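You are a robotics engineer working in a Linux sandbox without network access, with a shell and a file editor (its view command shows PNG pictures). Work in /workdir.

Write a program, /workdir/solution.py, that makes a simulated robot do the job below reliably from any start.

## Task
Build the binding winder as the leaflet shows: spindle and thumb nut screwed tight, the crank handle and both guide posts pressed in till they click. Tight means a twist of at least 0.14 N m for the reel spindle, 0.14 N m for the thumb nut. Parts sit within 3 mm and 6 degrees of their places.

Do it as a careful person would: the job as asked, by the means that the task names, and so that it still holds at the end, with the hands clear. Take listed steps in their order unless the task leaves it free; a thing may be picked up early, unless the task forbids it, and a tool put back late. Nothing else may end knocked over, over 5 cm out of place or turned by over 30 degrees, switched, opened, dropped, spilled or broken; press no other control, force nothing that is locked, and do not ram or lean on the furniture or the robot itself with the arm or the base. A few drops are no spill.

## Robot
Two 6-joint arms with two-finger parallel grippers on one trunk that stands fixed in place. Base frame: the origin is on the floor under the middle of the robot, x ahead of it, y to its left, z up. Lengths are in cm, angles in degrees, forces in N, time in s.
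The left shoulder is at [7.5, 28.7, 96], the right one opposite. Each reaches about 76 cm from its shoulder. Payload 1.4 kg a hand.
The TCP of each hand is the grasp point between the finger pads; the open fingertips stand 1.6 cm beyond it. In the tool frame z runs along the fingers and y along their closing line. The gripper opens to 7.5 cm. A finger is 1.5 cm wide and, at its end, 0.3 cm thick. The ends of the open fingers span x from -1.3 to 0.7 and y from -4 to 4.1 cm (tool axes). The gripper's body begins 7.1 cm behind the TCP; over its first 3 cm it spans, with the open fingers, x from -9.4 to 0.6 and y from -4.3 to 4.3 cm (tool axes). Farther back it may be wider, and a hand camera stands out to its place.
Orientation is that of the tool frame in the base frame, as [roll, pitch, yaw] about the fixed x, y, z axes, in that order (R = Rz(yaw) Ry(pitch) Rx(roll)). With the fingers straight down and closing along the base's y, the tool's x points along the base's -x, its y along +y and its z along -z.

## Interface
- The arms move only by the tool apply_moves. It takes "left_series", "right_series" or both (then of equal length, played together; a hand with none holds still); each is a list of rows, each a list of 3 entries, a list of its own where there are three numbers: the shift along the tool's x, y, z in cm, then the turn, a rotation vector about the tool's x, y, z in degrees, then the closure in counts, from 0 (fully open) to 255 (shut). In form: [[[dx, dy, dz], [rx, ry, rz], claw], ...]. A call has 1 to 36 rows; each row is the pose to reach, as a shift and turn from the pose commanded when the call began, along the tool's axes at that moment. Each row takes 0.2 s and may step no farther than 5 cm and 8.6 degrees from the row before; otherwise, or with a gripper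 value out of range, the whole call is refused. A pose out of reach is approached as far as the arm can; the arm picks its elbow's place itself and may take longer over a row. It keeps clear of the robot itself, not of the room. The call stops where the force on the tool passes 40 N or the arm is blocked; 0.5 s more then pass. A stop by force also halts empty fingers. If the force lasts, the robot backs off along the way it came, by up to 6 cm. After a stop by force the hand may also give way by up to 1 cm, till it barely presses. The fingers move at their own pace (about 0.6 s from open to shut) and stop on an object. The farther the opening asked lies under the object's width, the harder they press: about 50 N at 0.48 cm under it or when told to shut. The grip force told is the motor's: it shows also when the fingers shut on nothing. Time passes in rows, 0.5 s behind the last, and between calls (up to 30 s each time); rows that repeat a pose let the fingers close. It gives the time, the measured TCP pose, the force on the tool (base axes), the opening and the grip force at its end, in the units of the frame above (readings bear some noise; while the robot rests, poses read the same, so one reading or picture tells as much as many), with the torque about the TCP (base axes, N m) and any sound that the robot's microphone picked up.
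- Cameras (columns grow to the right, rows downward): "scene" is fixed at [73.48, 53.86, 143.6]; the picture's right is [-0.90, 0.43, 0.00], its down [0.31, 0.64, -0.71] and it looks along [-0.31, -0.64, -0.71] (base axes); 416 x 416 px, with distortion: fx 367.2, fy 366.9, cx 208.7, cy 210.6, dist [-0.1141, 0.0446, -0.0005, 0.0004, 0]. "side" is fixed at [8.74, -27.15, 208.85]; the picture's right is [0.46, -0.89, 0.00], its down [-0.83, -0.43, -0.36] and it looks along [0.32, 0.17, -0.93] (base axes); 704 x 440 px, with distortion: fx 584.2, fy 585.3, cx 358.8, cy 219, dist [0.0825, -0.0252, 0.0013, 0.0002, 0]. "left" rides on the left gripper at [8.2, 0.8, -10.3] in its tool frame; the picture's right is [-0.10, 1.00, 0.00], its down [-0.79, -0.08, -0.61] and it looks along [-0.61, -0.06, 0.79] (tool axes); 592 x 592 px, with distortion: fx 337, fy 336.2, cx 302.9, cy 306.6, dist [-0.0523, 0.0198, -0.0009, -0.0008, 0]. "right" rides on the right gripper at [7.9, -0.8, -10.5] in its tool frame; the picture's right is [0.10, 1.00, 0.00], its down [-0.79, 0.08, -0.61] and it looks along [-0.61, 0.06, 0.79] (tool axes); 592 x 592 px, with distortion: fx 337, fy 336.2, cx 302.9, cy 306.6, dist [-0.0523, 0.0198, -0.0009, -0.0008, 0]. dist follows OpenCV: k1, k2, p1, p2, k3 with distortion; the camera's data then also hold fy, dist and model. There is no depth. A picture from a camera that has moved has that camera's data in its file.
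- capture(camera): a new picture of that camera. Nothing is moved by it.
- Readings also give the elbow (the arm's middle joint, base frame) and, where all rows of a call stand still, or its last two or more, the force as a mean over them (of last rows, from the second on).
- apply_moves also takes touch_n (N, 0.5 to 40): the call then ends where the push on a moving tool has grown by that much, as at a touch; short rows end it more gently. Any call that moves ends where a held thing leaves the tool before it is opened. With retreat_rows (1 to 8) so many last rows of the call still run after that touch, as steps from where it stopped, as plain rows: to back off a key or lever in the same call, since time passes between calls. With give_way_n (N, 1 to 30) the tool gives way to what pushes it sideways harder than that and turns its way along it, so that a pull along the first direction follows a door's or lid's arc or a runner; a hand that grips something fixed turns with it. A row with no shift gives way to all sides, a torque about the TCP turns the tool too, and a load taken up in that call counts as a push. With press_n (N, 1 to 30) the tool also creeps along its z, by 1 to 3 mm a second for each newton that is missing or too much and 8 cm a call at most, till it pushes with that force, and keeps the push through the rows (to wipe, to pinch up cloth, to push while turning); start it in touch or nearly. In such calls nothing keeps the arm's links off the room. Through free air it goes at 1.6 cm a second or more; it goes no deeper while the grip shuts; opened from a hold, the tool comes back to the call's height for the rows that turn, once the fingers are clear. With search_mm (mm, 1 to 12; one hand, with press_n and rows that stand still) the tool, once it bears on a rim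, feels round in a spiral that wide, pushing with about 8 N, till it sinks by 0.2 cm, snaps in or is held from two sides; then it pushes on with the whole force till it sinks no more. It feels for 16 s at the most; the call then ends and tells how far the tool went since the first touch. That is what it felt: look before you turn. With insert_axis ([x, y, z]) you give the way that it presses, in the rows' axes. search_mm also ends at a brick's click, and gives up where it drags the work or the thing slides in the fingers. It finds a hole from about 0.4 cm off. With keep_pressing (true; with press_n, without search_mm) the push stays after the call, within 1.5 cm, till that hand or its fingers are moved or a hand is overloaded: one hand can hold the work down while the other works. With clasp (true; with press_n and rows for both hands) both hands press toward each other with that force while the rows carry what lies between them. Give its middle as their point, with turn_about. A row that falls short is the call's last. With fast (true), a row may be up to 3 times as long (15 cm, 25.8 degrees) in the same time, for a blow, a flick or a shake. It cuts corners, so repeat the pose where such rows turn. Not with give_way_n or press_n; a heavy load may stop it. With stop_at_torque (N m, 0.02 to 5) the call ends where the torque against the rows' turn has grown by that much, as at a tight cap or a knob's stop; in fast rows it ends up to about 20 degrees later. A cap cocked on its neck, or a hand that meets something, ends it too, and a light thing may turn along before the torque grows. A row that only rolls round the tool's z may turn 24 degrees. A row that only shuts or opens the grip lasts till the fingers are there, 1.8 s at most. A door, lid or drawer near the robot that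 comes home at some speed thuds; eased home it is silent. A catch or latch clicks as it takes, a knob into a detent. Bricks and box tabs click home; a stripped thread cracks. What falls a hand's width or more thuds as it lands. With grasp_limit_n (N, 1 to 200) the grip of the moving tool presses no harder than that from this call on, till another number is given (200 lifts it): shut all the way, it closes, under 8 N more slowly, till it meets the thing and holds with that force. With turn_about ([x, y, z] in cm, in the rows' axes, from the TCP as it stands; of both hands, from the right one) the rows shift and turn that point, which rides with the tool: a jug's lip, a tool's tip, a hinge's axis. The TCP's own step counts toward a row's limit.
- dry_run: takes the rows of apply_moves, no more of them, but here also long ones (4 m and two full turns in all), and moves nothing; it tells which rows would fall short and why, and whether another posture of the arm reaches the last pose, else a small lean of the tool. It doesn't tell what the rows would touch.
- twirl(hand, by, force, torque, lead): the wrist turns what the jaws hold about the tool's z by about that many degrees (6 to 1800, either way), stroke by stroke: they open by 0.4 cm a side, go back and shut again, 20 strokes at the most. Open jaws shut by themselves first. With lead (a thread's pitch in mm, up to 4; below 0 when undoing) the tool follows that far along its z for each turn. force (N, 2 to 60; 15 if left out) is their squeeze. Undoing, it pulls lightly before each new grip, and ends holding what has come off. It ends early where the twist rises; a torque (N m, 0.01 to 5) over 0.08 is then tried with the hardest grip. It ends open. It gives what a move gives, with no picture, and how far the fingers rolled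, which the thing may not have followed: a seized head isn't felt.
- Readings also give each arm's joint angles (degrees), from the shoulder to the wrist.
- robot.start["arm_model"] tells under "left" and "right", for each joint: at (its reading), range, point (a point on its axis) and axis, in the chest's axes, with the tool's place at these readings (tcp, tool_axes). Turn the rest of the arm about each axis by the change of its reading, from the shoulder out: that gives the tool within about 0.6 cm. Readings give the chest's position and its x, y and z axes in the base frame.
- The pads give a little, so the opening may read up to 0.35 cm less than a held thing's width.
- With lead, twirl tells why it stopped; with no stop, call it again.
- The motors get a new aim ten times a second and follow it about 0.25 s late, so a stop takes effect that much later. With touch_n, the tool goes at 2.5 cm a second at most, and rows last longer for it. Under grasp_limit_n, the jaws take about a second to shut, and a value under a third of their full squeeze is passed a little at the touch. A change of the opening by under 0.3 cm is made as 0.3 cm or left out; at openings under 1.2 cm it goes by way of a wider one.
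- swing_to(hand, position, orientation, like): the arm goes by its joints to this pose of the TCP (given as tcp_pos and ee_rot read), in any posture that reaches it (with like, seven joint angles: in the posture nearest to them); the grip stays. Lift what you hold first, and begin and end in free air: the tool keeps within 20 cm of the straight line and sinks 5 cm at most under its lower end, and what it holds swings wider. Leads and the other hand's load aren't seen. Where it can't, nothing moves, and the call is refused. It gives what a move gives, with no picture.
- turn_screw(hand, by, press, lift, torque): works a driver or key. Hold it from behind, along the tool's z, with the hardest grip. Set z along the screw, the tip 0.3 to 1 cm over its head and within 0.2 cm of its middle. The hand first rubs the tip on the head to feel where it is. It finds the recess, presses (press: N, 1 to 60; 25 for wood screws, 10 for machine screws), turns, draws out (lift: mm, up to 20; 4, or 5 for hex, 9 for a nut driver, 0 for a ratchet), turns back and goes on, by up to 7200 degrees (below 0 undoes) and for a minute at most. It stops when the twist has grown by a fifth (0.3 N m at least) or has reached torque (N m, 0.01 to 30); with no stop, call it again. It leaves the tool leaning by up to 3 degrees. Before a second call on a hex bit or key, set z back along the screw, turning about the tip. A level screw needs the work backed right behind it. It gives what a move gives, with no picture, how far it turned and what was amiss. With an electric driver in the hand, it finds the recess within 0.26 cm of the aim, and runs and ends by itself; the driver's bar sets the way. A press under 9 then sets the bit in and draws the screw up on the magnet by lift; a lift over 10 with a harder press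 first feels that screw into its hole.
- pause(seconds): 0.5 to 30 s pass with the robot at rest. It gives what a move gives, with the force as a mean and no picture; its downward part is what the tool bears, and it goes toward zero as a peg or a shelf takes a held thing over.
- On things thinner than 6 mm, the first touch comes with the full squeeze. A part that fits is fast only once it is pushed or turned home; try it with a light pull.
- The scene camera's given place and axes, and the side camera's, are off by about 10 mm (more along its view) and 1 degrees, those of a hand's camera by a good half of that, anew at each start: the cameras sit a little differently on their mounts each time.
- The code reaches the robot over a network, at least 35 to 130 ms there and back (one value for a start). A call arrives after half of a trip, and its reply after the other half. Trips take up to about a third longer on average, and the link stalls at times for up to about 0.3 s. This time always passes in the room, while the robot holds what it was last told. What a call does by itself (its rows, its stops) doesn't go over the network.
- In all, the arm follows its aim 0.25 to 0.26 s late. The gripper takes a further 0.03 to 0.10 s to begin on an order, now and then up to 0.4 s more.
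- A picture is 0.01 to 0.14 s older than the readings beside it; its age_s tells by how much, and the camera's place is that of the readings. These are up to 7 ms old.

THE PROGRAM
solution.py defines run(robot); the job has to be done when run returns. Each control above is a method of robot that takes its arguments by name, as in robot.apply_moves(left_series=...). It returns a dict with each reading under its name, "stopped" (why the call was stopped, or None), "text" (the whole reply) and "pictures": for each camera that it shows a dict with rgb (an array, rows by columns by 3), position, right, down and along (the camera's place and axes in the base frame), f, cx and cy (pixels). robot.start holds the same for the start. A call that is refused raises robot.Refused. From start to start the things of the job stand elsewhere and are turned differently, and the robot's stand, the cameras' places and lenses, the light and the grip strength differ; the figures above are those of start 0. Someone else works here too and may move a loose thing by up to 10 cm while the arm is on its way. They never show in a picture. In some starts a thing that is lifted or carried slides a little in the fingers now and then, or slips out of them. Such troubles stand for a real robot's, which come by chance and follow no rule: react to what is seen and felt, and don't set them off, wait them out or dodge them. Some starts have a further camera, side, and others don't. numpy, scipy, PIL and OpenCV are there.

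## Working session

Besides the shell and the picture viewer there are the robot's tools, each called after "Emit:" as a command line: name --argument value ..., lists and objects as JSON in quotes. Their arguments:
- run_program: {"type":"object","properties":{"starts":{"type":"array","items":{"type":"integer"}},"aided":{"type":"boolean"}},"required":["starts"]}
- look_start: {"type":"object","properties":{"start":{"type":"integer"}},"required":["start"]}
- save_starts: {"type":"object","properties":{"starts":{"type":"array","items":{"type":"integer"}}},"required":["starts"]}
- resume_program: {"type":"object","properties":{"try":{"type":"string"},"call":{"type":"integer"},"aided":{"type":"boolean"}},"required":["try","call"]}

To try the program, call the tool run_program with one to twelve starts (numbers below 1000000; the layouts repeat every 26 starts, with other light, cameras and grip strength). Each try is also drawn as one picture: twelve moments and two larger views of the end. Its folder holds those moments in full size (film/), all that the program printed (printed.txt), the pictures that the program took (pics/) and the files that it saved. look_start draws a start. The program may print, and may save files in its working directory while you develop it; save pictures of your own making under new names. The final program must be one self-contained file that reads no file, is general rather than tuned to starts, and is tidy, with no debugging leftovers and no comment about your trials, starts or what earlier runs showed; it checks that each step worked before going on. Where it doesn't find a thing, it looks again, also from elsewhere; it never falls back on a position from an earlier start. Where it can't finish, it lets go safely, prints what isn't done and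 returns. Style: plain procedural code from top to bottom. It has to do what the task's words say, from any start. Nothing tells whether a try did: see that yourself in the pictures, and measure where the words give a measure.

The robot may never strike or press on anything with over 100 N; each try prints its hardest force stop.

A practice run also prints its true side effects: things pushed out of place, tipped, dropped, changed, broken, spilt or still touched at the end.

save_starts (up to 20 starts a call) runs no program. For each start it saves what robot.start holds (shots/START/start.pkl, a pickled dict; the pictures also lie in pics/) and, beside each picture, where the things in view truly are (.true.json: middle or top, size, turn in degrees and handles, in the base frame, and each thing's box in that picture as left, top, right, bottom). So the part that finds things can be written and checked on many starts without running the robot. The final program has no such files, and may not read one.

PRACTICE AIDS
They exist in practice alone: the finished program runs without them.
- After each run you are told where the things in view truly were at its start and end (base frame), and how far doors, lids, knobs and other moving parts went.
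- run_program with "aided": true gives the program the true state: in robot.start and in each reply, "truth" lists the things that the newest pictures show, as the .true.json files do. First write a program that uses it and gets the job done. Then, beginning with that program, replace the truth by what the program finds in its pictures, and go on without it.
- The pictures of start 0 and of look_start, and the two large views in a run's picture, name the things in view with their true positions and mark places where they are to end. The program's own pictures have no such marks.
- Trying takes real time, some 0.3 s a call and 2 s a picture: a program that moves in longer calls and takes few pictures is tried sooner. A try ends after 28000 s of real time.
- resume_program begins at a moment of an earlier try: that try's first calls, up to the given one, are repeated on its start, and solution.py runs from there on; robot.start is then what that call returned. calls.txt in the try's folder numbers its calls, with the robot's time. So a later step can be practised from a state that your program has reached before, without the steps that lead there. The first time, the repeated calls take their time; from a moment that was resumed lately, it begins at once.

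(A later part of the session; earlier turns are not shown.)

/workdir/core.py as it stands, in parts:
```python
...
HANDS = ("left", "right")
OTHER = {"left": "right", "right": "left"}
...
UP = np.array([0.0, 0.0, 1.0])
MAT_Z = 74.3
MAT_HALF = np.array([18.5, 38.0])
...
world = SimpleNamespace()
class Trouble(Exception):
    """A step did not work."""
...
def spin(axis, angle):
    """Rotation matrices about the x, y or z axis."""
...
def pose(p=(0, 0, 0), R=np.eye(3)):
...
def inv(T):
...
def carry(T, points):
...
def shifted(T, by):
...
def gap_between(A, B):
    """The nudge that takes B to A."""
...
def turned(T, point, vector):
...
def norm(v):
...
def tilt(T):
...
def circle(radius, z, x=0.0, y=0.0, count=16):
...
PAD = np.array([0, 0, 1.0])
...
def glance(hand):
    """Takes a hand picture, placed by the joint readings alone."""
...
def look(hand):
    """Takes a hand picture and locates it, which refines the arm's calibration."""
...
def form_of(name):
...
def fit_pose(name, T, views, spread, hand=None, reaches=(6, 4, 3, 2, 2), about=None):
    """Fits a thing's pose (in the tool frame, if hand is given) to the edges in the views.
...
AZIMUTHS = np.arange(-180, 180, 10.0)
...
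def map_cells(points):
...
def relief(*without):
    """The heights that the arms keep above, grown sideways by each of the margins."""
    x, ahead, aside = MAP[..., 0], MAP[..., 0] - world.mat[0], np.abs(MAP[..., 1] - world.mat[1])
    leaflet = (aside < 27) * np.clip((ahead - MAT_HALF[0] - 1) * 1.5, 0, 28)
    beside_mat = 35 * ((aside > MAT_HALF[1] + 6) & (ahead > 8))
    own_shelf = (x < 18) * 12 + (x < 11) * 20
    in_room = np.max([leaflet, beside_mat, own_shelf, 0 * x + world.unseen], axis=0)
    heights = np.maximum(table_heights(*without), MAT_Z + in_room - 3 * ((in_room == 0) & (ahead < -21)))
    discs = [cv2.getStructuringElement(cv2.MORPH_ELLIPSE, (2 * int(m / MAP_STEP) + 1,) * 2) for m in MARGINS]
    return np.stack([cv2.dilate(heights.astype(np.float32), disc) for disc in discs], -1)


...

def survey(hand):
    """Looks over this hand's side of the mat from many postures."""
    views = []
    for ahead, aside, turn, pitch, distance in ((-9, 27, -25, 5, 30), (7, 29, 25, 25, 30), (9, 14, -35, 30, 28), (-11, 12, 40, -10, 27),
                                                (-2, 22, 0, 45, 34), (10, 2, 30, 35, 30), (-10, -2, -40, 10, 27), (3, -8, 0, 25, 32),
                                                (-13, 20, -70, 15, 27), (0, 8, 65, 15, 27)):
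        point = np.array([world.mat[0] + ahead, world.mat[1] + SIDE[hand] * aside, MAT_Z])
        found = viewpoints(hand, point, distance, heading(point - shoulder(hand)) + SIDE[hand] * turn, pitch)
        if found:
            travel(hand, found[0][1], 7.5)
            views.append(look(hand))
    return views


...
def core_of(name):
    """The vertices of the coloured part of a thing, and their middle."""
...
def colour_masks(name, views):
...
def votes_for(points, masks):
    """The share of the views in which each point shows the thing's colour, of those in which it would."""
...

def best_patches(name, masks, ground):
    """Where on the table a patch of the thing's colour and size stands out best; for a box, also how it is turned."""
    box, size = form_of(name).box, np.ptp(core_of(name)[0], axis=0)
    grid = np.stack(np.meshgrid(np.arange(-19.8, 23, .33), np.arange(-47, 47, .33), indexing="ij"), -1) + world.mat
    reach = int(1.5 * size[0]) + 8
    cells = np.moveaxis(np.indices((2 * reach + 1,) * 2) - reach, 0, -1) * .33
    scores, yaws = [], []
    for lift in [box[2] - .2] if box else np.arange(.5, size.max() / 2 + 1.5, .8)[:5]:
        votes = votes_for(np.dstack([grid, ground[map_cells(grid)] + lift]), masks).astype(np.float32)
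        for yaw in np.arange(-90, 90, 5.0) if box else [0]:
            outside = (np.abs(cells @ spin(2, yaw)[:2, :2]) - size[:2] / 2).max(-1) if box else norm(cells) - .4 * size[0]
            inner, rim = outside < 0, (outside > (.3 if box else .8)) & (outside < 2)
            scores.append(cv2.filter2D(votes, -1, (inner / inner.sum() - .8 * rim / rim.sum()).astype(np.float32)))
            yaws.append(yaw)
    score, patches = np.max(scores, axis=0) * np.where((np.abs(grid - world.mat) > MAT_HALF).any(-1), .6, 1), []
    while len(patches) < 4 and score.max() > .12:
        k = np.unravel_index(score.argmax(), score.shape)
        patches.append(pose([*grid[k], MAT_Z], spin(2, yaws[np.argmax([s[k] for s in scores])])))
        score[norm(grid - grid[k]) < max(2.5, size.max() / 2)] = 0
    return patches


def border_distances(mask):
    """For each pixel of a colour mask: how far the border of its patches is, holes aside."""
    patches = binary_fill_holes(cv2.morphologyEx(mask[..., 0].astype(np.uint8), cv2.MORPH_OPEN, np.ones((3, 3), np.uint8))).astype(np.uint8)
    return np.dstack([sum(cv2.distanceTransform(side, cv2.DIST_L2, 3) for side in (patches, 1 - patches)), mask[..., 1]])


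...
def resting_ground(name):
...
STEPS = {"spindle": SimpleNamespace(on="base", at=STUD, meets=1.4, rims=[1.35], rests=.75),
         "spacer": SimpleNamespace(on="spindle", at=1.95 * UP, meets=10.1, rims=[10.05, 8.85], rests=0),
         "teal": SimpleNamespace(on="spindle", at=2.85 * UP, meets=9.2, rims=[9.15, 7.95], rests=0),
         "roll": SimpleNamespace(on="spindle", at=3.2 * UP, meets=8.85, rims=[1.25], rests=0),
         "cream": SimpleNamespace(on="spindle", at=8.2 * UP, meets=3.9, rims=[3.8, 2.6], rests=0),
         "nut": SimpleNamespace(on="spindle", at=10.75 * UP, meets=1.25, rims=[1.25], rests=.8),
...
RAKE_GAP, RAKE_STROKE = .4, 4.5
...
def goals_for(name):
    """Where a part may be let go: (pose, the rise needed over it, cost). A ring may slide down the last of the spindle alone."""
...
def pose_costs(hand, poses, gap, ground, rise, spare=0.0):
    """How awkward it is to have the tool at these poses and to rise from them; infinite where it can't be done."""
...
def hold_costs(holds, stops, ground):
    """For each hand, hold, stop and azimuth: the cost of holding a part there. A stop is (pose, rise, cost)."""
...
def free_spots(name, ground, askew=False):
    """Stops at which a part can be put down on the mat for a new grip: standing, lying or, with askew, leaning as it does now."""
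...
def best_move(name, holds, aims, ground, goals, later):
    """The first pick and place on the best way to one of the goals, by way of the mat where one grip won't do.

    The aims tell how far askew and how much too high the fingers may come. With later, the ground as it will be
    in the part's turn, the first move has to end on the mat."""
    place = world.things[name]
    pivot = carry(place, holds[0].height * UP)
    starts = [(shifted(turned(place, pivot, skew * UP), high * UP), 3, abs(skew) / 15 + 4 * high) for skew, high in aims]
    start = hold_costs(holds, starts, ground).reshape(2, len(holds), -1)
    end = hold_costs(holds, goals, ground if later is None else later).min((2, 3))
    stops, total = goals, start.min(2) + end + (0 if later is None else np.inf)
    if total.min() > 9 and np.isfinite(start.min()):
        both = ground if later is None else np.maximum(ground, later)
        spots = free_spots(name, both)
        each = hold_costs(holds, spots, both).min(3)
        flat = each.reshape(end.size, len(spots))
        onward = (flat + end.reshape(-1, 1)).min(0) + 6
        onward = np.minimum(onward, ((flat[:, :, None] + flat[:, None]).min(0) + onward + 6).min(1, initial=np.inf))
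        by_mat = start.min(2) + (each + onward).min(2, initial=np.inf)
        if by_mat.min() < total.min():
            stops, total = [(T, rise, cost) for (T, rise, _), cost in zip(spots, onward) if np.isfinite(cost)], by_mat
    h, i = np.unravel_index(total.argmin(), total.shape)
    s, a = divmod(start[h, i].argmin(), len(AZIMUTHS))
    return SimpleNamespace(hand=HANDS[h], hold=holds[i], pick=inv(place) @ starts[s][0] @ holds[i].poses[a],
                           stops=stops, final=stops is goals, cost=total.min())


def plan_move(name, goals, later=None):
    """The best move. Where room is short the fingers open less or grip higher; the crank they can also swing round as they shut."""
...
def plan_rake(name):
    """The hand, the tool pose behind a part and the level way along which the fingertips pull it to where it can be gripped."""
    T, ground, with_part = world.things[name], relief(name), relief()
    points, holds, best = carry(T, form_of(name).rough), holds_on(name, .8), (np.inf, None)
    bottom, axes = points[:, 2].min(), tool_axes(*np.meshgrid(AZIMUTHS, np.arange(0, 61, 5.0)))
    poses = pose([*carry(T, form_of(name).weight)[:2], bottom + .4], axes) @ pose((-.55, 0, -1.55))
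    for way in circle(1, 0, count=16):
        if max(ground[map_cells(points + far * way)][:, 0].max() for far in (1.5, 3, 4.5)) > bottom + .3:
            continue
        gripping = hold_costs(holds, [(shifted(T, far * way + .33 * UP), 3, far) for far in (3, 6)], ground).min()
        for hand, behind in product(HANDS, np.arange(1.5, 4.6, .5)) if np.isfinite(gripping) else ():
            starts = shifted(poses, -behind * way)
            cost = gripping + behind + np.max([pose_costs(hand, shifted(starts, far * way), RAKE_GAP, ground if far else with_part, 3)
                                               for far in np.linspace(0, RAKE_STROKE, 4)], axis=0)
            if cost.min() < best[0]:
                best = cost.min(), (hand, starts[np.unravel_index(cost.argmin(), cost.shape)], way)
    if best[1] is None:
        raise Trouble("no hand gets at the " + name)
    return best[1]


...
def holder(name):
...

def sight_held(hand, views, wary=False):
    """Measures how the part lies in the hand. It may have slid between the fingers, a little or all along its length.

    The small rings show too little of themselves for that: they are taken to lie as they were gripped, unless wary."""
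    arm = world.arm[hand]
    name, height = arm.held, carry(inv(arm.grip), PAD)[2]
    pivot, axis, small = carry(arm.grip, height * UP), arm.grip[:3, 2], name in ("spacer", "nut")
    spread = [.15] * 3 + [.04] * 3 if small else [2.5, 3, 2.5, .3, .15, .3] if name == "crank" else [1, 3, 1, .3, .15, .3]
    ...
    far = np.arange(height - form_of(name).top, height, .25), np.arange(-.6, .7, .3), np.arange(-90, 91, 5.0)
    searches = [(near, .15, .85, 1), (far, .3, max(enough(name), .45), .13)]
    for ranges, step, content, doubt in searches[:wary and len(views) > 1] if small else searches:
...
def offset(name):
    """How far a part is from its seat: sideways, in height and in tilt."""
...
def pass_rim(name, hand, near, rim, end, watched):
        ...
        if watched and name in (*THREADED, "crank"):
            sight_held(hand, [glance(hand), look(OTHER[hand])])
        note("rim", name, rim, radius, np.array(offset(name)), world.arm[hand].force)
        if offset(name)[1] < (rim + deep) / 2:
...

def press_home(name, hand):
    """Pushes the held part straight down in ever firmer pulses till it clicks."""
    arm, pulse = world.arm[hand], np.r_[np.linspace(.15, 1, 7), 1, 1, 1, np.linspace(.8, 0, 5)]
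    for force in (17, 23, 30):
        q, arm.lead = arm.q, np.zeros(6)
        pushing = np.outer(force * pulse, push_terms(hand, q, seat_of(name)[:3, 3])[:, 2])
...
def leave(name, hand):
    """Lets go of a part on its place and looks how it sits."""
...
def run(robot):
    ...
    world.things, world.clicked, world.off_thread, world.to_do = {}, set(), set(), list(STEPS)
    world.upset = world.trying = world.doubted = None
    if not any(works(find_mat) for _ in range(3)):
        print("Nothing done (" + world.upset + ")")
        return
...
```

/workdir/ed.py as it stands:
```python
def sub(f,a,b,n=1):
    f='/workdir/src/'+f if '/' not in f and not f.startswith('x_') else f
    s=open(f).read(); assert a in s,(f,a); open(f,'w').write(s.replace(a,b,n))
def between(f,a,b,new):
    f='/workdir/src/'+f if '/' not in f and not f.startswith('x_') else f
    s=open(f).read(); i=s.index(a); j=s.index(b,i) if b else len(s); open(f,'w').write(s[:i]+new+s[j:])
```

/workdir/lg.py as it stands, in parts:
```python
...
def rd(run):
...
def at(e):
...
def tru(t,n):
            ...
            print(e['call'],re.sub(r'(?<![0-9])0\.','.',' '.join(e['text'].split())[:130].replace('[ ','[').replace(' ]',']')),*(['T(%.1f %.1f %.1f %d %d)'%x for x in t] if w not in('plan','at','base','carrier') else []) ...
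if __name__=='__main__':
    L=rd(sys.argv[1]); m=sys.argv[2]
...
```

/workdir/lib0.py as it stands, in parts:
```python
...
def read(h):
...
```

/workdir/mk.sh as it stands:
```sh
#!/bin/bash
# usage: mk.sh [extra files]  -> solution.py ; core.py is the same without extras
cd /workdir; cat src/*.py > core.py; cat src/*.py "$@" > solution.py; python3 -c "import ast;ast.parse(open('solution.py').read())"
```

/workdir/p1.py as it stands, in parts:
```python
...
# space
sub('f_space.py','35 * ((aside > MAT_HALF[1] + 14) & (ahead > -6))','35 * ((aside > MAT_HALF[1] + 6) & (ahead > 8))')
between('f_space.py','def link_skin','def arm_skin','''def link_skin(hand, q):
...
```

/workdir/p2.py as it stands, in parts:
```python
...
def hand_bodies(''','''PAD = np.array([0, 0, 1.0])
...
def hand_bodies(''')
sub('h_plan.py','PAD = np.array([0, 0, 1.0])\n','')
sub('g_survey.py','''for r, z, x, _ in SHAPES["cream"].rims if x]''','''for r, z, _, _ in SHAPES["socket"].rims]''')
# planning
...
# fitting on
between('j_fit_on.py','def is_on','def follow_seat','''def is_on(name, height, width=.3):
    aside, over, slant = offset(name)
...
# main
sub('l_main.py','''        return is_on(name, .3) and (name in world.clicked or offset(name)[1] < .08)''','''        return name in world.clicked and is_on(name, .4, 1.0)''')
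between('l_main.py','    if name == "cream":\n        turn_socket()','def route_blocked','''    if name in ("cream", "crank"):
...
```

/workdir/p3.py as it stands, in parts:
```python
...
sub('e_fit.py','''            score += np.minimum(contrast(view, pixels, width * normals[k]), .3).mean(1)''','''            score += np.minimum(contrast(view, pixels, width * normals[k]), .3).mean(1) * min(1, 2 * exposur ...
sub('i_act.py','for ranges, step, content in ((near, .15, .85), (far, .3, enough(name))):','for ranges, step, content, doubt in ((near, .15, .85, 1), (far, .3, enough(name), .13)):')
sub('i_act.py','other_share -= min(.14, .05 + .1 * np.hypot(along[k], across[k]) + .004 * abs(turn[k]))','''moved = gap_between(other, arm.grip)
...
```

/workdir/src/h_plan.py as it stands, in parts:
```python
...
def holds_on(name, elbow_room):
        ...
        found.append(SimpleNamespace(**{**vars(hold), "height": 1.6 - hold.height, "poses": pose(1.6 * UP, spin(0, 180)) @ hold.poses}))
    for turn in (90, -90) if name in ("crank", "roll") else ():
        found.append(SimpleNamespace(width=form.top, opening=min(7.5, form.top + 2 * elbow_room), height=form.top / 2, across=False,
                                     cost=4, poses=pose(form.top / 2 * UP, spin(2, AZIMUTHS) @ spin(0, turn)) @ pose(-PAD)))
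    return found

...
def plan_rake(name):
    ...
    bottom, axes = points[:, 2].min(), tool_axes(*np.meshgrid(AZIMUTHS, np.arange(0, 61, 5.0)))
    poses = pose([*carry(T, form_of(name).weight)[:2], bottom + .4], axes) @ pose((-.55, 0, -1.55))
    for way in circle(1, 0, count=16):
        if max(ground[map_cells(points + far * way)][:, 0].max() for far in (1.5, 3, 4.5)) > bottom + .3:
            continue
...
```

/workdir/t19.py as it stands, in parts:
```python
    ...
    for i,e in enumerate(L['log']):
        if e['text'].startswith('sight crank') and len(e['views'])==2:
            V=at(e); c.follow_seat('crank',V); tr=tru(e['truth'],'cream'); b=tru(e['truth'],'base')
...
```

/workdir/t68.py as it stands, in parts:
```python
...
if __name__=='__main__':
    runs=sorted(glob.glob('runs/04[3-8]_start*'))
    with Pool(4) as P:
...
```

```bash
cd /workdir; cat > t73.py <<'E'
import lg,numpy as np,core as c,glob,cv2,sys,pickle
from core import *
for d in sorted(glob.glob('runs/04[0-8]_start*')+glob.glob('runs/03[5-9]_start*')):
    try: L=lg.rd(d.split('/')[-1].replace('start',''))
    except Exception as ex: continue
    log=L['log']
    for i,e in enumerate(log):
        if e['text'].startswith('sight crank') and i+1<len(log) and log[i+1]['text'].startswith('rim crank'):
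            t=lg.tru(e['truth'],'crank')
            if not t: continue
            vs=lg.at(e); hand=holder('crank'); arm=world.arm[hand]; g0=arm.grip
            about=carry(inv(g0), PAD)[2]
            g1,s1=fit_pose('crank',g0,vs,[.3,.3,.3,.05,.05,.05],hand,about=about)
            g2,s2=fit_pose('crank',g0,vs,[2.5, 3, 2.5, .3, .15, .3],hand,about=about)
            print(d[5:],e['call'],'stiff %.2f free %.2f %.1f'%(s1,s2,norm(gap_between(g2,g0)[:3])),'final',e['text'].split()[3],log[i+1]['text'].split('[')[1].split(']')[0],'true z %.1f tilt %d'%(t[0][2],t[0][4]),flush=True)
E
timeout 560 python3 t73.py | grep -v ^pics
```

```text
035_start40 507 stiff 0.69 free 0.70 1.5 final 0.70 0.1  0.25 0.98 true z 88.7 tilt 2
035_start41 492 stiff 0.84 free 0.79 0.8 final 0.79 0.07 0.12 1.07 true z 88.7 tilt 3
035_start42 543 stiff 0.71 free 0.73 0.8 final 0.73 0.15 0.05 0.4  true z 88.6 tilt 3
035_start44 512 stiff 0.69 free 0.71 1.4 final 0.71 0.3  0.57 1.84 true z 89.0 tilt 1
035_start44 515 stiff 0.55 free 0.60 0.6 final 0.60 0.15 0.19 0.91 true z 88.5 tilt 1
035_start45 481 stiff 0.57 free 0.66 1.7 final 0.66 0.16 0.16 1.62 true z 88.6 tilt 1
035_start46 527 stiff 0.73 free 0.76 0.7 final 0.76 0.12 0.57 0.74 true z 89.0 tilt 3
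035_start46 530 stiff 0.87 free 0.92 1.4 final 0.92 0.19 0.04 0.81 true z 88.6 tilt 2
035_start47 498 stiff 0.82 free 0.78 0.9 final 0.78 0.08 0.09 1.   true z 88.6 tilt 2
035_start48 498 stiff 0.72 free 0.73 0.3 final 0.73 0.28 0.67 1.41 true z 89.3 tilt 3
035_start48 501 stiff 0.84 free 0.78 1.5 final 0.80 0.06 0.04 6.36 true z 88.5 tilt 1
035_start49 510 stiff 0.71 free 0.73 1.1 final 0.73 0.08 0.22 1.26 true z 88.6 tilt 2
035_start51 650 stiff 0.58 free 0.56 0.9 final 0.56 0.21 0.03 0.76 true z 88.5 tilt 2
035_start55 513 stiff 0.71 free 0.68 0.8 final 0.68 0.12 0.61 0.73 true z 89.1 tilt 3
035_start55 516 stiff 0.82 free 0.86 1.2 final 0.86 0.15 0.09 0.87 true z 88.6 tilt 2
036_start50 544 stiff 0.11 free 0.15 1.2 final 0.67 0.21 0.62 1.82 true z 89.1 tilt 5
036_start50 547 stiff 0.30 free 0.38 1.0 final 0.65  0.03 -0.02  0.14 true z 88.5 tilt 3
037_start102 597 stiff 0.72 free 0.76 0.9 final 0.76 0.13 0.07 0.88 true z 88.6 tilt 2
037_start52 565 stiff 0.57 free 0.52 2.1 final 0.54 0.16 0.19 2.55 true z 88.6 tilt 2
037_start53 566 stiff 0.91 free 0.90 1.0 final 0.90 0.02 0.07 1.05 true z 88.6 tilt 2
037_start54 507 stiff 0.73 free 0.80 1.6 final 0.80 0.1  0.1  1.78 true z 88.6 tilt 1
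037_start56 479 stiff 0.56 free 0.82 1.3 final 0.84 0.06 0.12 2.81 true z 88.6 tilt 2
037_start57 501 stiff 0.80 free 0.85 0.7 final 0.85 0.05 0.09 0.62 true z 88.6 tilt 2
037_start58 569 stiff 0.72 free 0.71 0.9 final 0.71 0.07 0.18 0.74 true z 88.6 tilt 2
037_start59 485 stiff 0.73 free 0.73 0.3 final 0.74 0.37 0.78 3.1  true z 89.3 tilt 3
037_start59 488 stiff 0.67 free 0.72 1.7 final 0.72 0.22 0.58 1.11 true z 89.1 tilt 2
037_start59 502 stiff 0.75 free 0.74 0.1 final 0.74 0.21 0.75 1.18 true z 89.2 tilt 3
037_start59 505 stiff 0.75 free 0.75 0.2 final 0.75 0.29 0.54 0.25 true z 89.1 tilt 3
037_start59 514 stiff 0.84 free 0.82 0.6 final 0.82 0.06 0.08 0.8  true z 88.6 tilt 1
037_start60 552 stiff 0.71 free 0.75 2.3 final 0.75 0.25 0.71 1.23 true z 89.3 tilt 4
037_start60 555 stiff 0.71 free 0.79 0.1 final 0.79 0.14 0.62 0.34 true z 89.2 tilt 5
037_start60 567 stiff 0.82 free 0.86 0.3 final 0.86 0.09 0.1  0.45 true z 88.6 tilt 1
037_start61 615 stiff 0.71 free 0.77 0.6 final 0.77 0.15 0.67 0.81 true z 89.2 tilt 3
037_start61 618 stiff 0.69 free 0.85 1.2 final 0.85 0.08 0.1  0.72 true z 88.5 tilt 2
037_start62 552 stiff 0.72 free 0.74 0.5 final 0.74 0.25 0.71 0.62 true z 89.2 tilt 2
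037_start62 555 stiff 0.82 free 0.89 0.7 final 0.89 0.19 0.68 0.23 true z 89.1 tilt 2
037_start62 564 stiff 0.78 free 0.78 0.2 final 0.78 0.22 0.71 1.15 true z 89.2 tilt 3
037_start62 567 stiff 0.73 free 0.76 0.6 final 0.76 0.3  0.55 0.89 true z 89.1 tilt 3
037_start62 576 stiff 0.82 free 0.86 1.1 final 0.86 0.05 0.06 1.03 true z 88.6 tilt 2
038_start76 527 stiff 0.17 free 0.16 0.9 final 0.73 0.09 0.69 0.52 true z 89.2 tilt 5
038_start76 530 stiff 0.23 free 0.20 0.1 final 0.74  0.17 -0.01  5.8  true z 88.5 tilt 5
039_start76 532 stiff 0.19 free 0.15 0.9 final 0.77 0.02 0.28 0.88 true z 88.8 tilt 3
040_start63 511 stiff 0.69 free 0.68 1.7 final 0.68 0.22 0.72 0.54 true z 89.2 tilt 2
040_start63 514 stiff 0.76 free 0.88 0.7 final 0.88  0.15 -0.01  0.19 true z 88.5 tilt 2
040_start64 460 stiff 0.72 free 0.72 0.5 final 0.72 0.24 0.68 1.62 true z 89.1 tilt 3
040_start64 463 stiff 0.63 free 0.67 1.3 final 0.67  0.35 -0.02  0.71 true z 88.5 tilt 1
040_start65 552 stiff 0.57 free 0.62 3.4 final 0.62 0.16 0.24 3.31 true z 88.6 tilt 3
040_start66 496 stiff 0.74 free 0.76 1.2 final 0.76 0.05 0.23 0.88 true z 88.7 tilt 3
040_start67 517 stiff 0.63 free 0.62 0.2 final 0.68 0.2  0.28 6.85 true z 88.7 tilt 1
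040_start69 492 stiff 0.68 free 0.70 2.5 final 0.70 0.22 0.29 2.05 true z 88.7 tilt 3
040_start70 570 stiff 0.72 free 0.68 0.2 final 0.68 0.38 0.75 1.21 true z 89.3 tilt 3
040_start70 573 stiff 0.70 free 0.70 0.2 final 0.70 0.17 0.58 0.26 true z 89.1 tilt 2
040_start70 582 stiff 0.67 free 0.65 0.2 final 0.65 0.25 0.65 6.22 true z 89.3 tilt 3
040_start70 585 stiff 0.65 free 0.64 1.7 final 0.67 0.55 0.57 8.29 true z 89.1 tilt 9
040_start70 594 stiff 0.69 free 0.69 0.6 final 0.69 0.25 0.68 0.44 true z 89.2 tilt 3
040_start70 597 stiff 0.67 free 0.70 0.2 final 0.70 0.13 0.59 0.42 true z 89.1 tilt 2
040_start70 606 stiff 0.73 free 0.76 0.7 final 0.76 0.06 0.07 2.16 true z 88.6 tilt 2
040_start71 494 stiff 0.61 free 0.63 1.0 final 0.63 0.13 0.16 1.15 true z 88.6 tilt 1
040_start72 544 stiff 0.56 free 0.62 2.1 final 0.66  0.46  0.66 12.8  true z 89.2 tilt 10
040_start72 547 stiff 0.62 free 0.71 0.3 final 0.71 0.2  0.62 0.72 true z 89.1 tilt 3
040_start72 556 stiff 0.76 free 0.78 1.5 final 0.78 0.07 0.18 0.88 true z 88.7 tilt 1
040_start73 507 stiff 0.79 free 0.79 0.9 final 0.79 0.04 0.21 0.54 true z 88.7 tilt 1
040_start74 513 stiff 0.84 free 0.83 1.0 final 0.83 0.23 0.3  1.1  true z 88.8 tilt 3
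041_start68 620 stiff 0.66 free 0.70 1.1 final 0.70 0.19 0.26 0.96 true z 88.8 tilt 2
044_start75 487 stiff 0.84 free 0.88 1.1 final 0.88 0.07 0.14 1.27 true z 88.6 tilt 2
044_start77 559 stiff 0.78 free 0.80 1.6 final 0.80 0.31 0.79 2.55 true z 89.2 tilt 4
044_start77 562 stiff 0.71 free 0.63 0.5 final 0.63 0.11 0.21 0.3  true z 88.5 tilt 1
044_start78 520 stiff 0.61 free 0.57 1.4 final 0.57 0.12 0.18 1.27 true z 88.6 tilt 1
044_start79 538 stiff 0.76 free 0.83 1.6 final 0.83 0.06 0.54 0.81 true z 89.0 tilt 2
044_start79 541 stiff 0.82 free 0.85 1.2 final 0.85  0.16 -0.06  0.63 true z 88.5 tilt 2
044_start80 509 stiff 0.84 free 0.86 1.4 final 0.86 0.13 0.1  1.58 true z 88.6 tilt 3
044_start81 529 stiff 0.63 free 0.72 1.4 final 0.72 0.17 0.2  1.35 true z 88.6 tilt 2
044_start82 464 stiff 0.70 free 0.75 0.6 final 0.75 0.25 0.78 1.   true z 89.2 tilt 2
044_start82 467 stiff 0.85 free 0.86 1.0 final 0.86  0.27 -0.    0.38 true z 88.6 tilt 1
044_start83 490 stiff 0.66 free 0.68 1.0 final 0.68 0.07 0.15 0.94 true z 88.6 tilt 2
044_start84 535 stiff 0.56 free 0.61 1.4 final 0.61 0.22 0.26 1.14 true z 88.6 tilt 3
044_start85 523 stiff 0.72 free 0.72 0.1 final 0.72 0.29 0.77 1.2  true z 89.3 tilt 4
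044_start85 526 stiff 0.65 free 0.65 0.6 final 0.65 0.19 0.59 0.38 true z 89.1 tilt 3
044_start85 537 stiff 0.72 free 0.74 2.0 final 0.74 0.05 0.27 1.73 true z 88.8 tilt 2
044_start86 538 stiff 0.75 free 0.76 0.7 final 0.76 0.25 0.73 0.53 true z 89.2 tilt 3
044_start86 541 stiff 0.84 free 0.82 1.1 final 0.82 0.02 0.16 0.87 true z 88.6 tilt 2
044_start87 733 stiff 0.71 free 0.75 0.4 final 0.75 0.11 0.11 0.62 true z 88.6 tilt 3
047_start116 476 stiff 0.68 free 0.66 0.8 final 0.66 0.05 0.05 0.47 true z 88.6 tilt 1
047_start117 487 stiff 0.67 free 0.64 1.4 final 0.64 0.12 0.35 0.86 true z 88.7 tilt 3
047_start118 476 stiff 0.83 free 0.82 0.3 final 0.82 0.03 0.09 0.27 true z 88.6 tilt 1
047_start119 519 stiff 0.72 free 0.72 0.8 final 0.72 0.02 0.31 0.68 true z 88.7 tilt 0
047_start120 528 stiff 0.87 free 0.90 1.1 final 0.90 0.22 0.67 2.03 true z 89.3 tilt 5
047_start120 531 stiff 0.75 free 0.76 0.6 final 0.76 0.14 0.53 0.68 true z 89.1 tilt 3
047_start120 540 stiff 0.49 free 0.63 0.4 final 0.63 0.08 0.19 3.77 true z 88.7 tilt 2
047_start121 481 stiff 0.51 free 0.55 0.5 final 0.58 0.32 0.83 0.57 true z 89.1 tilt 2
047_start121 484 stiff 0.60 free 0.60 0.7 final 0.60 0.22 0.09 0.91 true z 88.6 tilt 2
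047_start122 528 stiff 0.65 free 0.70 1.9 final 0.75 0.46 0.84 6.99 true z 89.3 tilt 5
047_start122 531 stiff 0.81 free 0.81 0.0 final 0.81 0.27 0.68 0.83 true z 89.1 tilt 1
047_start122 540 stiff 0.83 free 0.84 0.2 final 0.84 0.04 0.22 0.32 true z 88.6 tilt 2
047_start123 495 stiff 0.76 free 0.76 1.5 final 0.76 0.15 0.23 1.34 true z 88.7 tilt 1
047_start125 510 stiff 0.84 free 0.86 0.6 final 0.86 0.06 0.11 0.76 true z 88.6 tilt 2
047_start126 523 stiff 0.80 free 0.78 0.3 final 0.78 0.18 0.5  0.77 true z 89.0 tilt 3
047_start126 526 stiff 0.82 free 0.85 0.2 final 0.85 0.25 0.01 0.85 true z 88.5 tilt 1
048_start113 778 stiff 0.68 free 0.83 0.2 final 0.83 0.12 0.64 0.74 true z 89.2 tilt 3
048_start113 781 stiff 0.90 free 0.92 1.2 final 0.92 0.05 0.07 1.03 true z 88.5 tilt 2
048_start124 573 stiff 0.74 free 0.75 1.5 final 0.75 0.23 0.72 0.27 true z 89.2 tilt 2
048_start124 576 stiff 0.82 free 0.82 0.2 final 0.82 0.07 0.66 0.34 true z 89.1 tilt 3
048_start124 588 stiff 0.65 free 0.70 1.2 final 0.86 0.1  0.13 4.53 true z 88.7 tilt 2
048_start127 495 stiff 0.79 free 0.80 0.8 final 0.80 0.12 0.18 0.53 true z 88.6 tilt 3
048_start128 546 stiff 0.79 free 0.79 1.3 final 0.79 0.08 0.08 1.23 true z 88.6 tilt 1
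048_start130 531 stiff 0.66 free 0.86 0.5 final 0.86 0.23 0.16 0.51 true z 88.7 tilt 3
048_start131 510 stiff 0.83 free 0.93 0.9 final 0.93 0.09 0.11 1.31 true z 88.6 tilt 2
048_start132 520 stiff 0.77 free 0.77 0.5 final 0.77 0.23 0.67 0.73 true z 89.2 tilt 4
048_start132 523 stiff 0.71 free 0.77 2.1 final 0.77  0.12 -0.08  2.03 true z 88.5 tilt 3
048_start133 489 stiff 0.79 free 0.78 0.7 final 0.78 0.1  0.71 0.36 true z 89.2 tilt 3
048_start133 492 stiff 0.88 free 0.85 1.3 final 0.85 0.11 0.01 0.9  true z 88.5 tilt 2
048_start135 470 stiff 0.68 free 0.62 2.5 final 0.66 0.5  0.37 9.3  true z 88.7 tilt 3
048_start139 752 stiff 0.70 free 0.77 0.9 final 0.77 0.12 0.1  0.85 true z 88.6 tilt 2
```

```bash
cd /workdir; python3 - <<'E'
from ed import *
sub('f_space.py','np.clip((ahead - MAT_HALF[0] - 1) * 1.5, 0, 28)','np.clip((ahead - MAT_HALF[0] - 1.9) * 1.75, 0, 28)')
sub('h_plan.py','''        spots = free_spots(name, both)
        each = hold_costs(holds, spots, both).min(3)
''','''        spots, lift = free_spots(name, both), max(high for _, high in aims) * UP
        each = hold_costs(holds, [(shifted(T, lift), *more) for T, *more in spots], both).min(3)
''')
between('h_plan.py','''        gripping = hold_costs(holds, [(shifted(T, far * way''','''    if best[1] is None:
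        raise Trouble("no hand gets at''','''        gripping = hold_costs(holds, [(shifted(T, far * way + .33 * UP), 3, far) for far in range(3, 16, 3)], ground).min()
        for hand, behind, aside in product(HANDS, np.arange(1.5, 4.6, .5), (0, -.5, .5)) if gripping < best[0] else ():
            starts = shifted(poses, aside * np.cross(UP, way) - behind * way)
            cost = np.max([pose_costs(hand, shifted(starts, far * way), RAKE_GAP, ground if far else with_part, 3)
                           for far in np.linspace(0, RAKE_STROKE, 4)], axis=0) + gripping + behind + 4 * abs(aside)
            if cost.min() < best[0]:
                best = cost.min(), (hand, starts[np.unravel_index(cost.argmin(), cost.shape)], way)
''')
sub('i_act.py','def sight_held(hand, views, wary=False):','def sight_held(hand, views, wary=False, convincing=.85):')
sub('i_act.py','searches = [(near, .15, .85, 1),','searches = [(near, .15, convincing, 1),')
sub('i_act.py','''    The small rings show too little of themselves for that: they are taken to lie as they were gripped, unless wary."""''','''    That is looked into unless the share of its outline found in place is convincing. The small rings show too little
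    of themselves: they are taken to lie as they were gripped, unless wary."""''')
sub('j_fit_on.py','''            sight_held(hand, [glance(hand), look(OTHER[hand])])
''','''            sight_held(hand, [glance(hand), look(OTHER[hand])], convincing=.45 if name == "crank" else .85)
''')
sub('l_main.py','''        press_home(name, hand)
    leave(name, hand)
''','''        press_home(name, hand)
        if name not in world.clicked and offset(name)[1] > STEPS[name].meets - .2:
            raise Trouble("the " + name + " has not gone into its hole")
    leave(name, hand)
''')
between('g_survey.py','def survey(hand):','''        point = np.array([world.mat[0] + ahead''','''def survey(hand, swing):
    """Looks over this hand's side of the mat from many postures, each swung round by that angle."""
    views = []
    for ahead, aside, turn, pitch, distance in ((-14, 36, 20, 0, 28), (-8, 38, -10, 15, 28), (-9, 27, -25, 5, 30), (7, 29, 25, 25, 30),
                                                (9, 14, -35, 30, 28), (-11, 12, 40, -10, 27), (-2, 22, 0, 45, 34), (10, 2, 30, 35, 30),
                                                (-10, -2, -40, 10, 27), (3, -8, 0, 25, 32), (-13, 20, -70, 15, 27), (0, 8, 65, 15, 27)):
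''')
sub('g_survey.py','SIDE[hand] * turn, pitch)','SIDE[hand] * (turn + swing), pitch)')
sub('g_survey.py','''    views = []
    for hand in HANDS:
        if world.arm[hand].held is None:
            views += survey(hand)
''','''    """Views of the whole mat; from other sides each time."""
    views, swing = [], (0, 25, -25)[world.surveys % 3]
    world.surveys += 1
    for hand in HANDS:
        if world.arm[hand].held is None:
            views += survey(hand, swing)
''')
sub('l_main.py','    world.upset = world.trying = world.doubted = None\n','    world.upset = world.trying = world.doubted = None\n    world.surveys = 0\n')
between('g_survey.py','def best_patches','def border_distances','''def best_patches(name, masks, ground):
    """Where on the table a patch of the thing's colour and size stands out best; for a box, also how it is turned.

    Shadows are black too, but narrow."""
    box, size, black = form_of(name).box, np.ptp(core_of(name)[0], axis=0), name in ("spindle", "crank")
    grid = np.stack(np.meshgrid(np.arange(-19.8, 23, .33), np.arange(-47, 47, .33), indexing="ij"), -1) + world.mat
    reach = int(1.5 * size[0]) + 8
    cells = np.moveaxis(np.indices((2 * reach + 1,) * 2) - reach, 0, -1) * .33
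    scores, yaws = [], []
    for lift in [box[2] - .2] if box else np.arange(.5, size.max() / 2 + 1.5, .8)[:5]:
        votes = votes_for(np.dstack([grid, ground[map_cells(grid)] + lift]), masks).astype(np.float32)
        broad = cv2.morphologyEx(votes, cv2.MORPH_OPEN, cv2.getStructuringElement(cv2.MORPH_ELLIPSE, (5, 5))) if black else votes
        for yaw in np.arange(-90, 90, 5.0) if box else [0]:
            outside = (np.abs(cells @ spin(2, yaw)[:2, :2]) - size[:2] / 2).max(-1) if box else norm(cells) - .4 * size[0]
            inner, rim = outside < 0, (outside > (.3 if box else .8)) & (outside < 2)
            scores.append(cv2.filter2D(.3 * votes + .7 * broad, -1, inner / inner.sum()) - .8 * cv2.filter2D(votes, -1, rim / rim.sum()))
            yaws.append(yaw)
    off_mat = (np.abs(grid - world.mat) > MAT_HALF).any(-1)
    score, patches = np.max(scores, axis=0) * np.where(off_mat, .85 if black else .6, 1), []
    while len(patches) < 4 + 2 * black and score.max() > .12:
        k = np.unravel_index(score.argmax(), score.shape)
        patches.append(pose([*grid[k], MAT_Z], spin(2, yaws[np.argmax([s[k] for s in scores])])))
        score[norm(grid - grid[k]) < max(2.5, size.max() / 2)] = 0
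    return patches


''')
E
./mk.sh x_dbg.py
cat > t74.py <<'E'
import lg,numpy as np,core as c,sys,time
from core import *
for run,call in (('048_134',454),('048_134',463),('048_134',472),('048_135',503)):
    L=lg.rd(run)
    e=[e for e in L['log'] if e['call']==call][-1]
    lg.at(e); world.arms_apart=5.8; name='crank'
    p=plan_move(name,goals_for(name)); print(run,call,world.things[name][:3,3],p.cost,p.final,p.hold.across,180-tilt(world.things[name]@p.pick))
    t=time.time()
    try: h,s,w=plan_rake(name); print('  rake',h,s[:3,3],180-tilt(s),w,time.time()-t)
    except Trouble as x: print('  ',x,time.time()-t)
E
python3 t74.py
cat > t75.py <<'E'
import lg,numpy as np,core as c,glob,cv2,sys,pickle
from core import *
from multiprocessing import Pool
def one(d):
    try: L=lg.rd(d.split('/')[-1].replace('start',''))
    except Exception as ex: return []
    res=[]
    for name in ('crank','spindle'):
      es=[e for e in L['log'] if e['text'].startswith('find_in '+name)]
      for e in es[:3]:
        t=lg.tru(e['truth'],name); 
        if not t: t=[x for e2 in L['log'] if e2['call']<=e['call'] for x in lg.tru(e2['truth'],name)][-1:]
        tb=[x for e2 in L['log'] for x in lg.tru(e2['truth'],'base')][:1]
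        if not t or not tb: continue
        vs=lg.at(e); b0=[e2 for e2 in L['log'] if 'base' in e2['things']][0]['things']['base'][:2,3]
        p=np.array(t[0][:2])+b0-tb[0][:2]
        ps=best_patches(name,colour_masks(name,vs),resting_ground(name))
        r=[i for i,q in enumerate(ps) if (norm(q[:2,3]-p)<2.5 if name=='crank' else 3<norm(q[:2,3]-p)<7 or t[0][4]<20 and norm(q[:2,3]-p)<3)]
        res.append('%s%s'%(name[0],r[0] if r else 'X'))
    return d[5:],res
if __name__=='__main__':
    runs=sorted(glob.glob('runs/04[3-8]_start*'))
    with Pool(2) as P:
        print('; '.join('%s %s'%(r[0].replace('_start',':'),' '.join(r[1])) for r in P.imap(one,runs) if r))
E
timeout 500 python3 t75.py 2>&1 | grep -v "^pics"
```

```text
048_134 454 [ 38.5  -13.3   74.97] 17.279764482246925 False False 49.01820260067021
  rake left [37.58 -8.37 76.15] 50.0 [-0. -1.  0.] 29.38719868659973
048_134 463 [38.59 -9.3  74.98] 20.843449749943048 False False 17.040109519899715
  rake left [37.43 -4.24 76.16] 50.0 [-0. -1.  0.] 29.515778064727783
048_134 472 [ 39.07 -12.54  74.98] inf True True 65.42095024810712
   no hand gets at the crank 22.919297456741333
048_135 503 [ 61.84 -27.74  74.7 ] inf True True 65.26256838294108
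   no hand gets at the crank 4.960181474685669
043:68 ; 044:75 c0 s1 s0; 044:77 c0 c0 s0 s0; 044:78 c0 s0 s0 s0; 044:79 c0 s0 s0 s1; 044:80 c0 s0 s0; 044:81 c0 c1 s0; 044:82 c0 c0 s0 s0; 044:83 c0 c0 s0 s0 s0; 044:84 c0 c0 s0; 044:85 c0 s0 s0; 044:86 c0 c0 s0 s0 s0; 044:87 c0 s0 s0; 046:113 ; 047:113 c0 s0; 047:116 c0 s0 s0; 047:117 c0 c0 s0 s0 s0; 047:118 c0 s0 s0; 047:119 c0 s0 s0; 047:120 c0 s0 s0 s0; 047:121 c1 s0 s0; 047:122 c0 s0 s0; 047:123 c0 s0 s0 s0; 047:124 c0 s0; 047:125 c0 s0 s0 s0; 047:126 c0 s0 s0; 048:113 c0 s0 s1; 048:124 c0 s0 s0; 048:127 c0 s1 s0 s0; 048:128 c0 c0 c0 s0 s0; 048:129 c4 cX cX s0 s4; 048:130 c0 s0 s0 s0; 048:131 c0 s0 s0 s0; 048:132 c0 s0 s0; 048:133 c0 s0; 048:134 c0 c0 c0 s0 s0; 048:135 c0 c1 s0 s0 s0; 048:139 c0 s0 s0
```

```bash
cd /workdir; python3 - <<'E'
from ed import *
sub('h_plan.py','''    for turn in (90, -90) if name in ("crank", "roll") else ():
        found.append(SimpleNamespace(width=form.top, opening=min(7.5, form.top + 2 * elbow_room), height=form.top / 2, across=False,
                                     cost=4, poses=pose(form.top / 2 * UP, spin(2, AZIMUTHS) @ spin(0, turn)) @ pose(-PAD)))
''','''    for turn, short in product((90, -90), (0, .4)) if name in ("crank", "roll") else ():
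        found.append(SimpleNamespace(width=form.top, opening=min(7.5, form.top + 2 * elbow_room), height=form.top / 2, across=False,
                                     cost=4 + 10 * short, poses=pose(form.top / 2 * UP, spin(2, AZIMUTHS) @ spin(0, turn)) @ pose(-PAD * (1 + short))))
''')
sub('h_plan.py','''    poses = pose([*carry(T, form_of(name).weight)[:2], bottom + .4], axes) @ pose((-.55, 0, -1.55))
    for way in circle(1, 0, count=16):
        if max(ground[map_cells(points + far * way)]''','''    middle = carry(T, form_of(name).weight)
    poses = pose([*middle[:2], bottom + .4], axes) @ pose((-.55, 0, -1.55))
    for way in circle(1, 0, count=16):
        if max(ground[map_cells((points + middle) / 2 + far * way)]''')
E
./mk.sh x_dbg.py; python3 t74.py
```

```text
048_134 454 [ 38.5  -13.3   74.97] 17.279764482246925 False False 49.01820260067021
  rake left [37.58 -8.37 76.15] 50.0 [-0. -1.  0.] 30.03720998764038
048_134 463 [38.59 -9.3  74.98] 18.726742915095496 False False 26.76199510769473
  rake left [37.43 -4.24 76.16] 50.0 [-0. -1.  0.] 32.39145255088806
048_134 472 [ 39.07 -12.54  74.98] inf True True 65.42095024810712
  rake left [37.42 -7.48 76.16] 50.0 [-0. -1.  0.] 24.938873291015625
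048_135 503 [ 61.84 -27.74  74.7 ] 20.290641044535754 False False 48.76921924920535
   no hand gets at the crank 7.55323338508606
```

```bash
cd /workdir; cat mkcp.py; ls runs/048_start135/*.pkl runs/048_start134/*.pkl; sed -n 160,216p src/d_grid.py
```

```text
"""mkcp.py run cpname call  -> checkpoint at a logged call"""
from lg import *
L=rd(sys.argv[1]); d=pickle.load(open(L['dir']+'/'+sys.argv[2]+'.pkl','rb')); call=int(sys.argv[3])
e=[e for e in L['log'] if e['call']==call][-1]
for h,a in e['arm'].items():
    a.sights=d['arm'][h].sights; d['arm'][h]=a
d['things']=e['things']; d['call0']=call
k=call-L['call0']-1
while 'left_tcp_pos' not in L['calls'][k]['reply']: k-=1
d['reply']=L['calls'][k]['reply']
pickle.dump(d,open(L['dir']+'/cp_x_%d.pkl'%call,'wb')); print(L['dir'],d['to_do'])
runs/048_start134/cp_crank_428.pkl
runs/048_start134/cp_cream_273.pkl
runs/048_start134/cp_nut_312.pkl
runs/048_start134/cp_roll_230.pkl
runs/048_start134/cp_spacer_166.pkl
runs/048_start134/cp_spindle_48.pkl
runs/048_start134/cp_teal_200.pkl
runs/048_start134/log.pkl
runs/048_start135/cp_crank_448.pkl
runs/048_start135/cp_cream_279.pkl
runs/048_start135/cp_nut_319.pkl
runs/048_start135/cp_roll_251.pkl
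runs/048_start135/cp_spacer_186.pkl
runs/048_start135/cp_spindle_49.pkl
runs/048_start135/cp_teal_220.pkl
runs/048_start135/log.pkl
    J = slopes[..., :6] * JOINT_NOISE
    return J @ np.swapaxes(J, -1, -2) + np.diag([.02] * 3 + [.012] * 3) ** 2


def calibrate(hand):
    """Fits the arm's error model to all the pictures located so far."""
    arm = world.arm[hand]
    q, side, T, cov = (np.array(column) for column in zip(*arm.sights))
    for _ in range(3 if len(q) < 12 else 1):
        model, slopes = camera_slopes(hand, q, side)
        white = np.linalg.inv(np.linalg.cholesky(cov + joint_scatter(slopes)))
        miss, A = (white @ gap_between(T, model)[..., None])[..., 0], white @ slopes
        step = np.zeros(30)
        weight = np.ones(len(q))
        for _ in range(4):
            normal = np.einsum("n,nki,nkj->ij", weight, A, A) + np.diag(ERROR_SPREAD ** -2)
            step = np.linalg.solve(normal, np.einsum("n,nki,nk->i", weight, A, miss) + (ERROR_MEAN - arm.error) / ERROR_SPREAD ** 2)
            weight = 1 / (1 + ((miss - A @ step) ** 2).sum(1) / 25)
        arm.error, arm.spread = arm.error + step, np.linalg.inv(normal)


def glance(hand):
    """Takes a hand picture, placed by the joint readings alone."""
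    view = make_view(world.robot.capture(camera=hand)["pictures"][hand])
    note(tag=view)
    view.hand, view.T = hand, tool(hand) @ camera_mount(hand, world.arm[hand].error)
    view.hands = {h: (tool(h), world.arm[h].gap) for h in HANDS}
    return view


def look(hand):
    """Takes a hand picture and locates it, which refines the arm's calibration."""
    arm, view = world.arm[hand], glance(hand)
    model, slopes = camera_slopes(hand, arm.q, arm.side)
    doubt = slopes @ arm.spread @ slopes.T
    rough = np.sqrt(np.diag(doubt))[:3].max() > .25
    view.T = model
    found = locate_on_grid(view, rough) or (None if rough else locate_on_grid(view, True))
    if found:
        T, cov, clear = found
        sure = np.sqrt(np.diag(doubt))[3:5] < .45
        T[:2, 3] -= sure * CELL * np.round((T[:2, 3] - model[:2, 3]) / CELL)
        found = (sure | (clear > 12)).all()
    note(tag=view, located=bool(found))
    if found:
        if np.sqrt(np.diag(cov))[:3].max() < .3:
            arm.sights.append((arm.q, arm.side, T, cov))
            calibrate(hand)
            model, slopes = camera_slopes(hand, arm.q, arm.side)
        prior = 2 * joint_scatter(slopes) + slopes @ arm.spread @ slopes.T
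        pull = np.linalg.solve(prior + cov, gap_between(T, model))
        view.T = nudged(model, prior @ pull)
        arm.slack = 2 * JOINT_NOISE ** 2 * (slopes[:, :6].T @ pull)
    else:
        view.T = tool(hand) @ camera_mount(hand, arm.error)
    view.hands[hand] = view.T @ inv(camera_mount(hand, arm.error)), arm.gap
    return view
```

```bash
cd /workdir; python3 - <<'E'
s=open('mkcp.py').read()
s=s.replace("d['things']=e['things']","d.setdefault('surveys',1); d['things']=e['things']")
open('mkcp.py','w').write(s)
E
python3 mkcp.py 048_135 cp_crank_448 503; python3 mkcp.py 048_134 cp_crank_428 472; sed -i "s/^RESUME = .*/RESUME = '048_start135\/cp_x_503'/" x_dbg.py; ./mk.sh x_dbg.py; grep -n "^RESUME" solution.py; sed -n 503,506p runs/048_start135/calls.txt | cut -c1-150
```

```text
/workdir/runs/048_start135/ ['crank', 'post1', 'post2']
/workdir/runs/048_start134/ ['crank', 'post1', 'post2']
2339:RESUME = '048_start135/cp_x_503'
503 1461.6 s capture
504 1463.4 s swing_to
505 1465.4 s apply_moves
506 1466.2 s swing_to
```

Emit:
resume_program --try "048_start135" --call 503 --aided true

```text
start 135: the program ran to its end; ended at 1764 s after 135 calls; force stops 0; side effects: none; picture: runs/049_start135/film.png
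truly, at the start (base frame, cm): spacer ring middle [29.3, 3.8, 74.7], turned 177.0 degrees; teal reel flange middle [52.9, 28.3, 75.1], turned -131.0 degrees; pink binding roll middle [32.2, 24.0, 77.2], turned -44.0 degrees; cream reel flange middle [44.0, -33.6, 75.5], turned 162.0 degrees; reel spindle middle [56.9, -26.0, 75.5], turned -58.0 degrees; thumb nut middle [25.0, -19.1, 75.0], turned -108.0 degrees; crank handle middle [58.2, -19.5, 75.1], turned -49.0 degrees; guide post middle [33.2, -22.3, 80.3], turned -90.0 degrees; guide post middle [33.2, -26.5, 80.3], turned -90.0 degrees; post block middle [33.2, -26.5, 75.2], turned -90.0 degrees; blue class mat middle [43.2, -3.0, 74.1], turned -90.0 degrees; winder base middle [46.7, -3.0, 76.3], turned -90.0 degrees
truly, at the end (base frame, cm): spacer ring middle [46.7, -7.5, 79.5], turned 133.0 degrees; teal reel flange middle [46.6, -7.5, 80.7], turned 179.0 degrees; pink binding roll middle [46.7, -7.5, 83.2], turned -75.0 degrees; cream reel flange middle [46.7, -7.5, 86.5], turned -90.0 degrees; reel spindle middle [46.7, -7.5, 83.1], turned -130.0 degrees; thumb nut middle [46.7, -7.5, 88.6], turned -42.0 degrees; crank handle middle [46.7, -12.0, 88.5], turned 108.0 degrees; guide post middle [49.2, 3.0, 81.4], turned -60.0 degrees; guide post middle [44.2, 7.0, 81.4], turned -61.0 degrees; post block middle [33.4, -26.5, 75.2], turned -90.0 degrees
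[] None
```

```bash
cd /workdir; python3 lg.py 049_135 t 500 580 guess,base,carrier | cut -c1-150; sed -i "s/^RESUME = .*/RESUME = '048_start134\/cp_x_472'/" x_dbg.py; ./mk.sh x_dbg.py
```

```text
pics 40 39
507 confirm crank .79 [.14 .26 .46 .02 -. -.02] T(62.9 -24.0 74.9 168 84)
507 plan crank right 90.00 1.81 4.43 False 20.55
510 approach crank .73 True [-.01 . -.04 .02 -.01 .01] T(62.9 -24.0 74.9 168 84)
512 at crank [-.09 -.23 -.15 .05 .05 .08]
515 sight crank .00 .73 [-.14 .01 2.27 .08 -.02 -.03] 3.56 T(63.3 -24.2 79.6 168 83)
517 sight crank .00 .85 [.33 .02 .13 .09 . .03] 3.56 T(36.7 0.7 78.1 -147 84)
518 down crank .30 [-.08 -.05 .02 -.04 -.07 .] T(36.5 0.4 75.2 -147 84)
524 confirm crank .70 [-.72 .12 4.03 .1 -.08 .07] T(36.4 0.3 75.2 -147 84)
524 plan crank right 75.00 2.40 3.40 True 1.31
526 approach crank .76 True [-.01 -. -.02 -.01 -. -.] T(36.4 0.3 75.2 -147 84)
528 at crank [-.21 .05 .2 -.03 -.09 -.07]
531 sight crank .00 .65 [-.24 .48 .89 -.07 .03 -.04] 1.73 T(36.4 0.4 77.9 -146 84)
534 sight crank .00 .70 [-.08 1.92 .22 .05 -.02 -.08] 1.73 T(47.1 -11.6 91.7 112 3)
538 sight crank .00 .79 [-.06 -3.09 .25 -.03 . .05] 1.73 T(47.0 -12.0 90.1 112 4)
542 home crank [.05 .84 1.31] T(47.1 -12.0 89.3 111 2)
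545 sight crank .00 .73 [-.04 1.16 .06 .08 -.01 -.12] 1.73 T(47.3 -11.8 89.1 112 2)
545 rim crank .72 .10 [.11 .57 .19] [-.6 1.2 3.8] T(47.3 -11.8 89.1 112 2)
548 sight crank .00 .68 [-.05 1.79 .07 .05 . -.08] 1.73 T(47.0 -12.1 88.6 111 1)
548 rim crank .72 None [.36 .12 2.24] [3. 2.8 -1.3] T(47.0 -12.1 88.6 111 1)
549 press crank 17 {'crank'} [.42 -.04 2.66] T(46.9 -12.1 88.4 111 1)
555 inspect crank .79 [. .03 .33] T(46.9 -12.0 88.5 111 0)
555 socket -3.30
555 strokes crank right 25.00 1.80 10.00 -3.30 T(46.9 -12.0 88.5 111 0)
558 approach crank .71 True [.01 -. . -.04 -.03 -.01] T(46.9 -12.0 88.5 111 0)
561 stroke crank -3.30 .29 T(46.7 -12.0 88.5 108 0)
567 inspect crank .79 [.01 . .16] T(46.7 -12.0 88.5 108 0)
567 socket -.14
567 DONE crank T(46.7 -12.0 88.5 108 0)
569 confirm post1 .58 [-. -. -.01 .01 -. -.] T(33.2 -22.3 80.3 -90 0) T(33.2 -26.5 80.3 -90 0)
569 plan post1 right 25.00 9.30 3.00 True .20
572 approach post1 .65 True [-.01 .01 -. -.01 -. -.] T(33.2 -22.3 80.3 -90 0) T(33.2 -26.5 80.3 -90 0)
574 at post1 [-.18 .71 -.26 . -.02 -.]
577 sight post1 .00 .74 [-.27 -.56 .12 -.1 .03 .03] 1.26 T(33.3 -22.3 83.4 -90 0) T(33.3 -26.5 80.3 -90 0)
579 sight post1 .00 .79 [.28 -.37 -.12 -.04 -.08 .01] 1.26 T(49.1 2.9 84.4 -60 1) T(33.3 -26.5 80.3 -90 0)
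```

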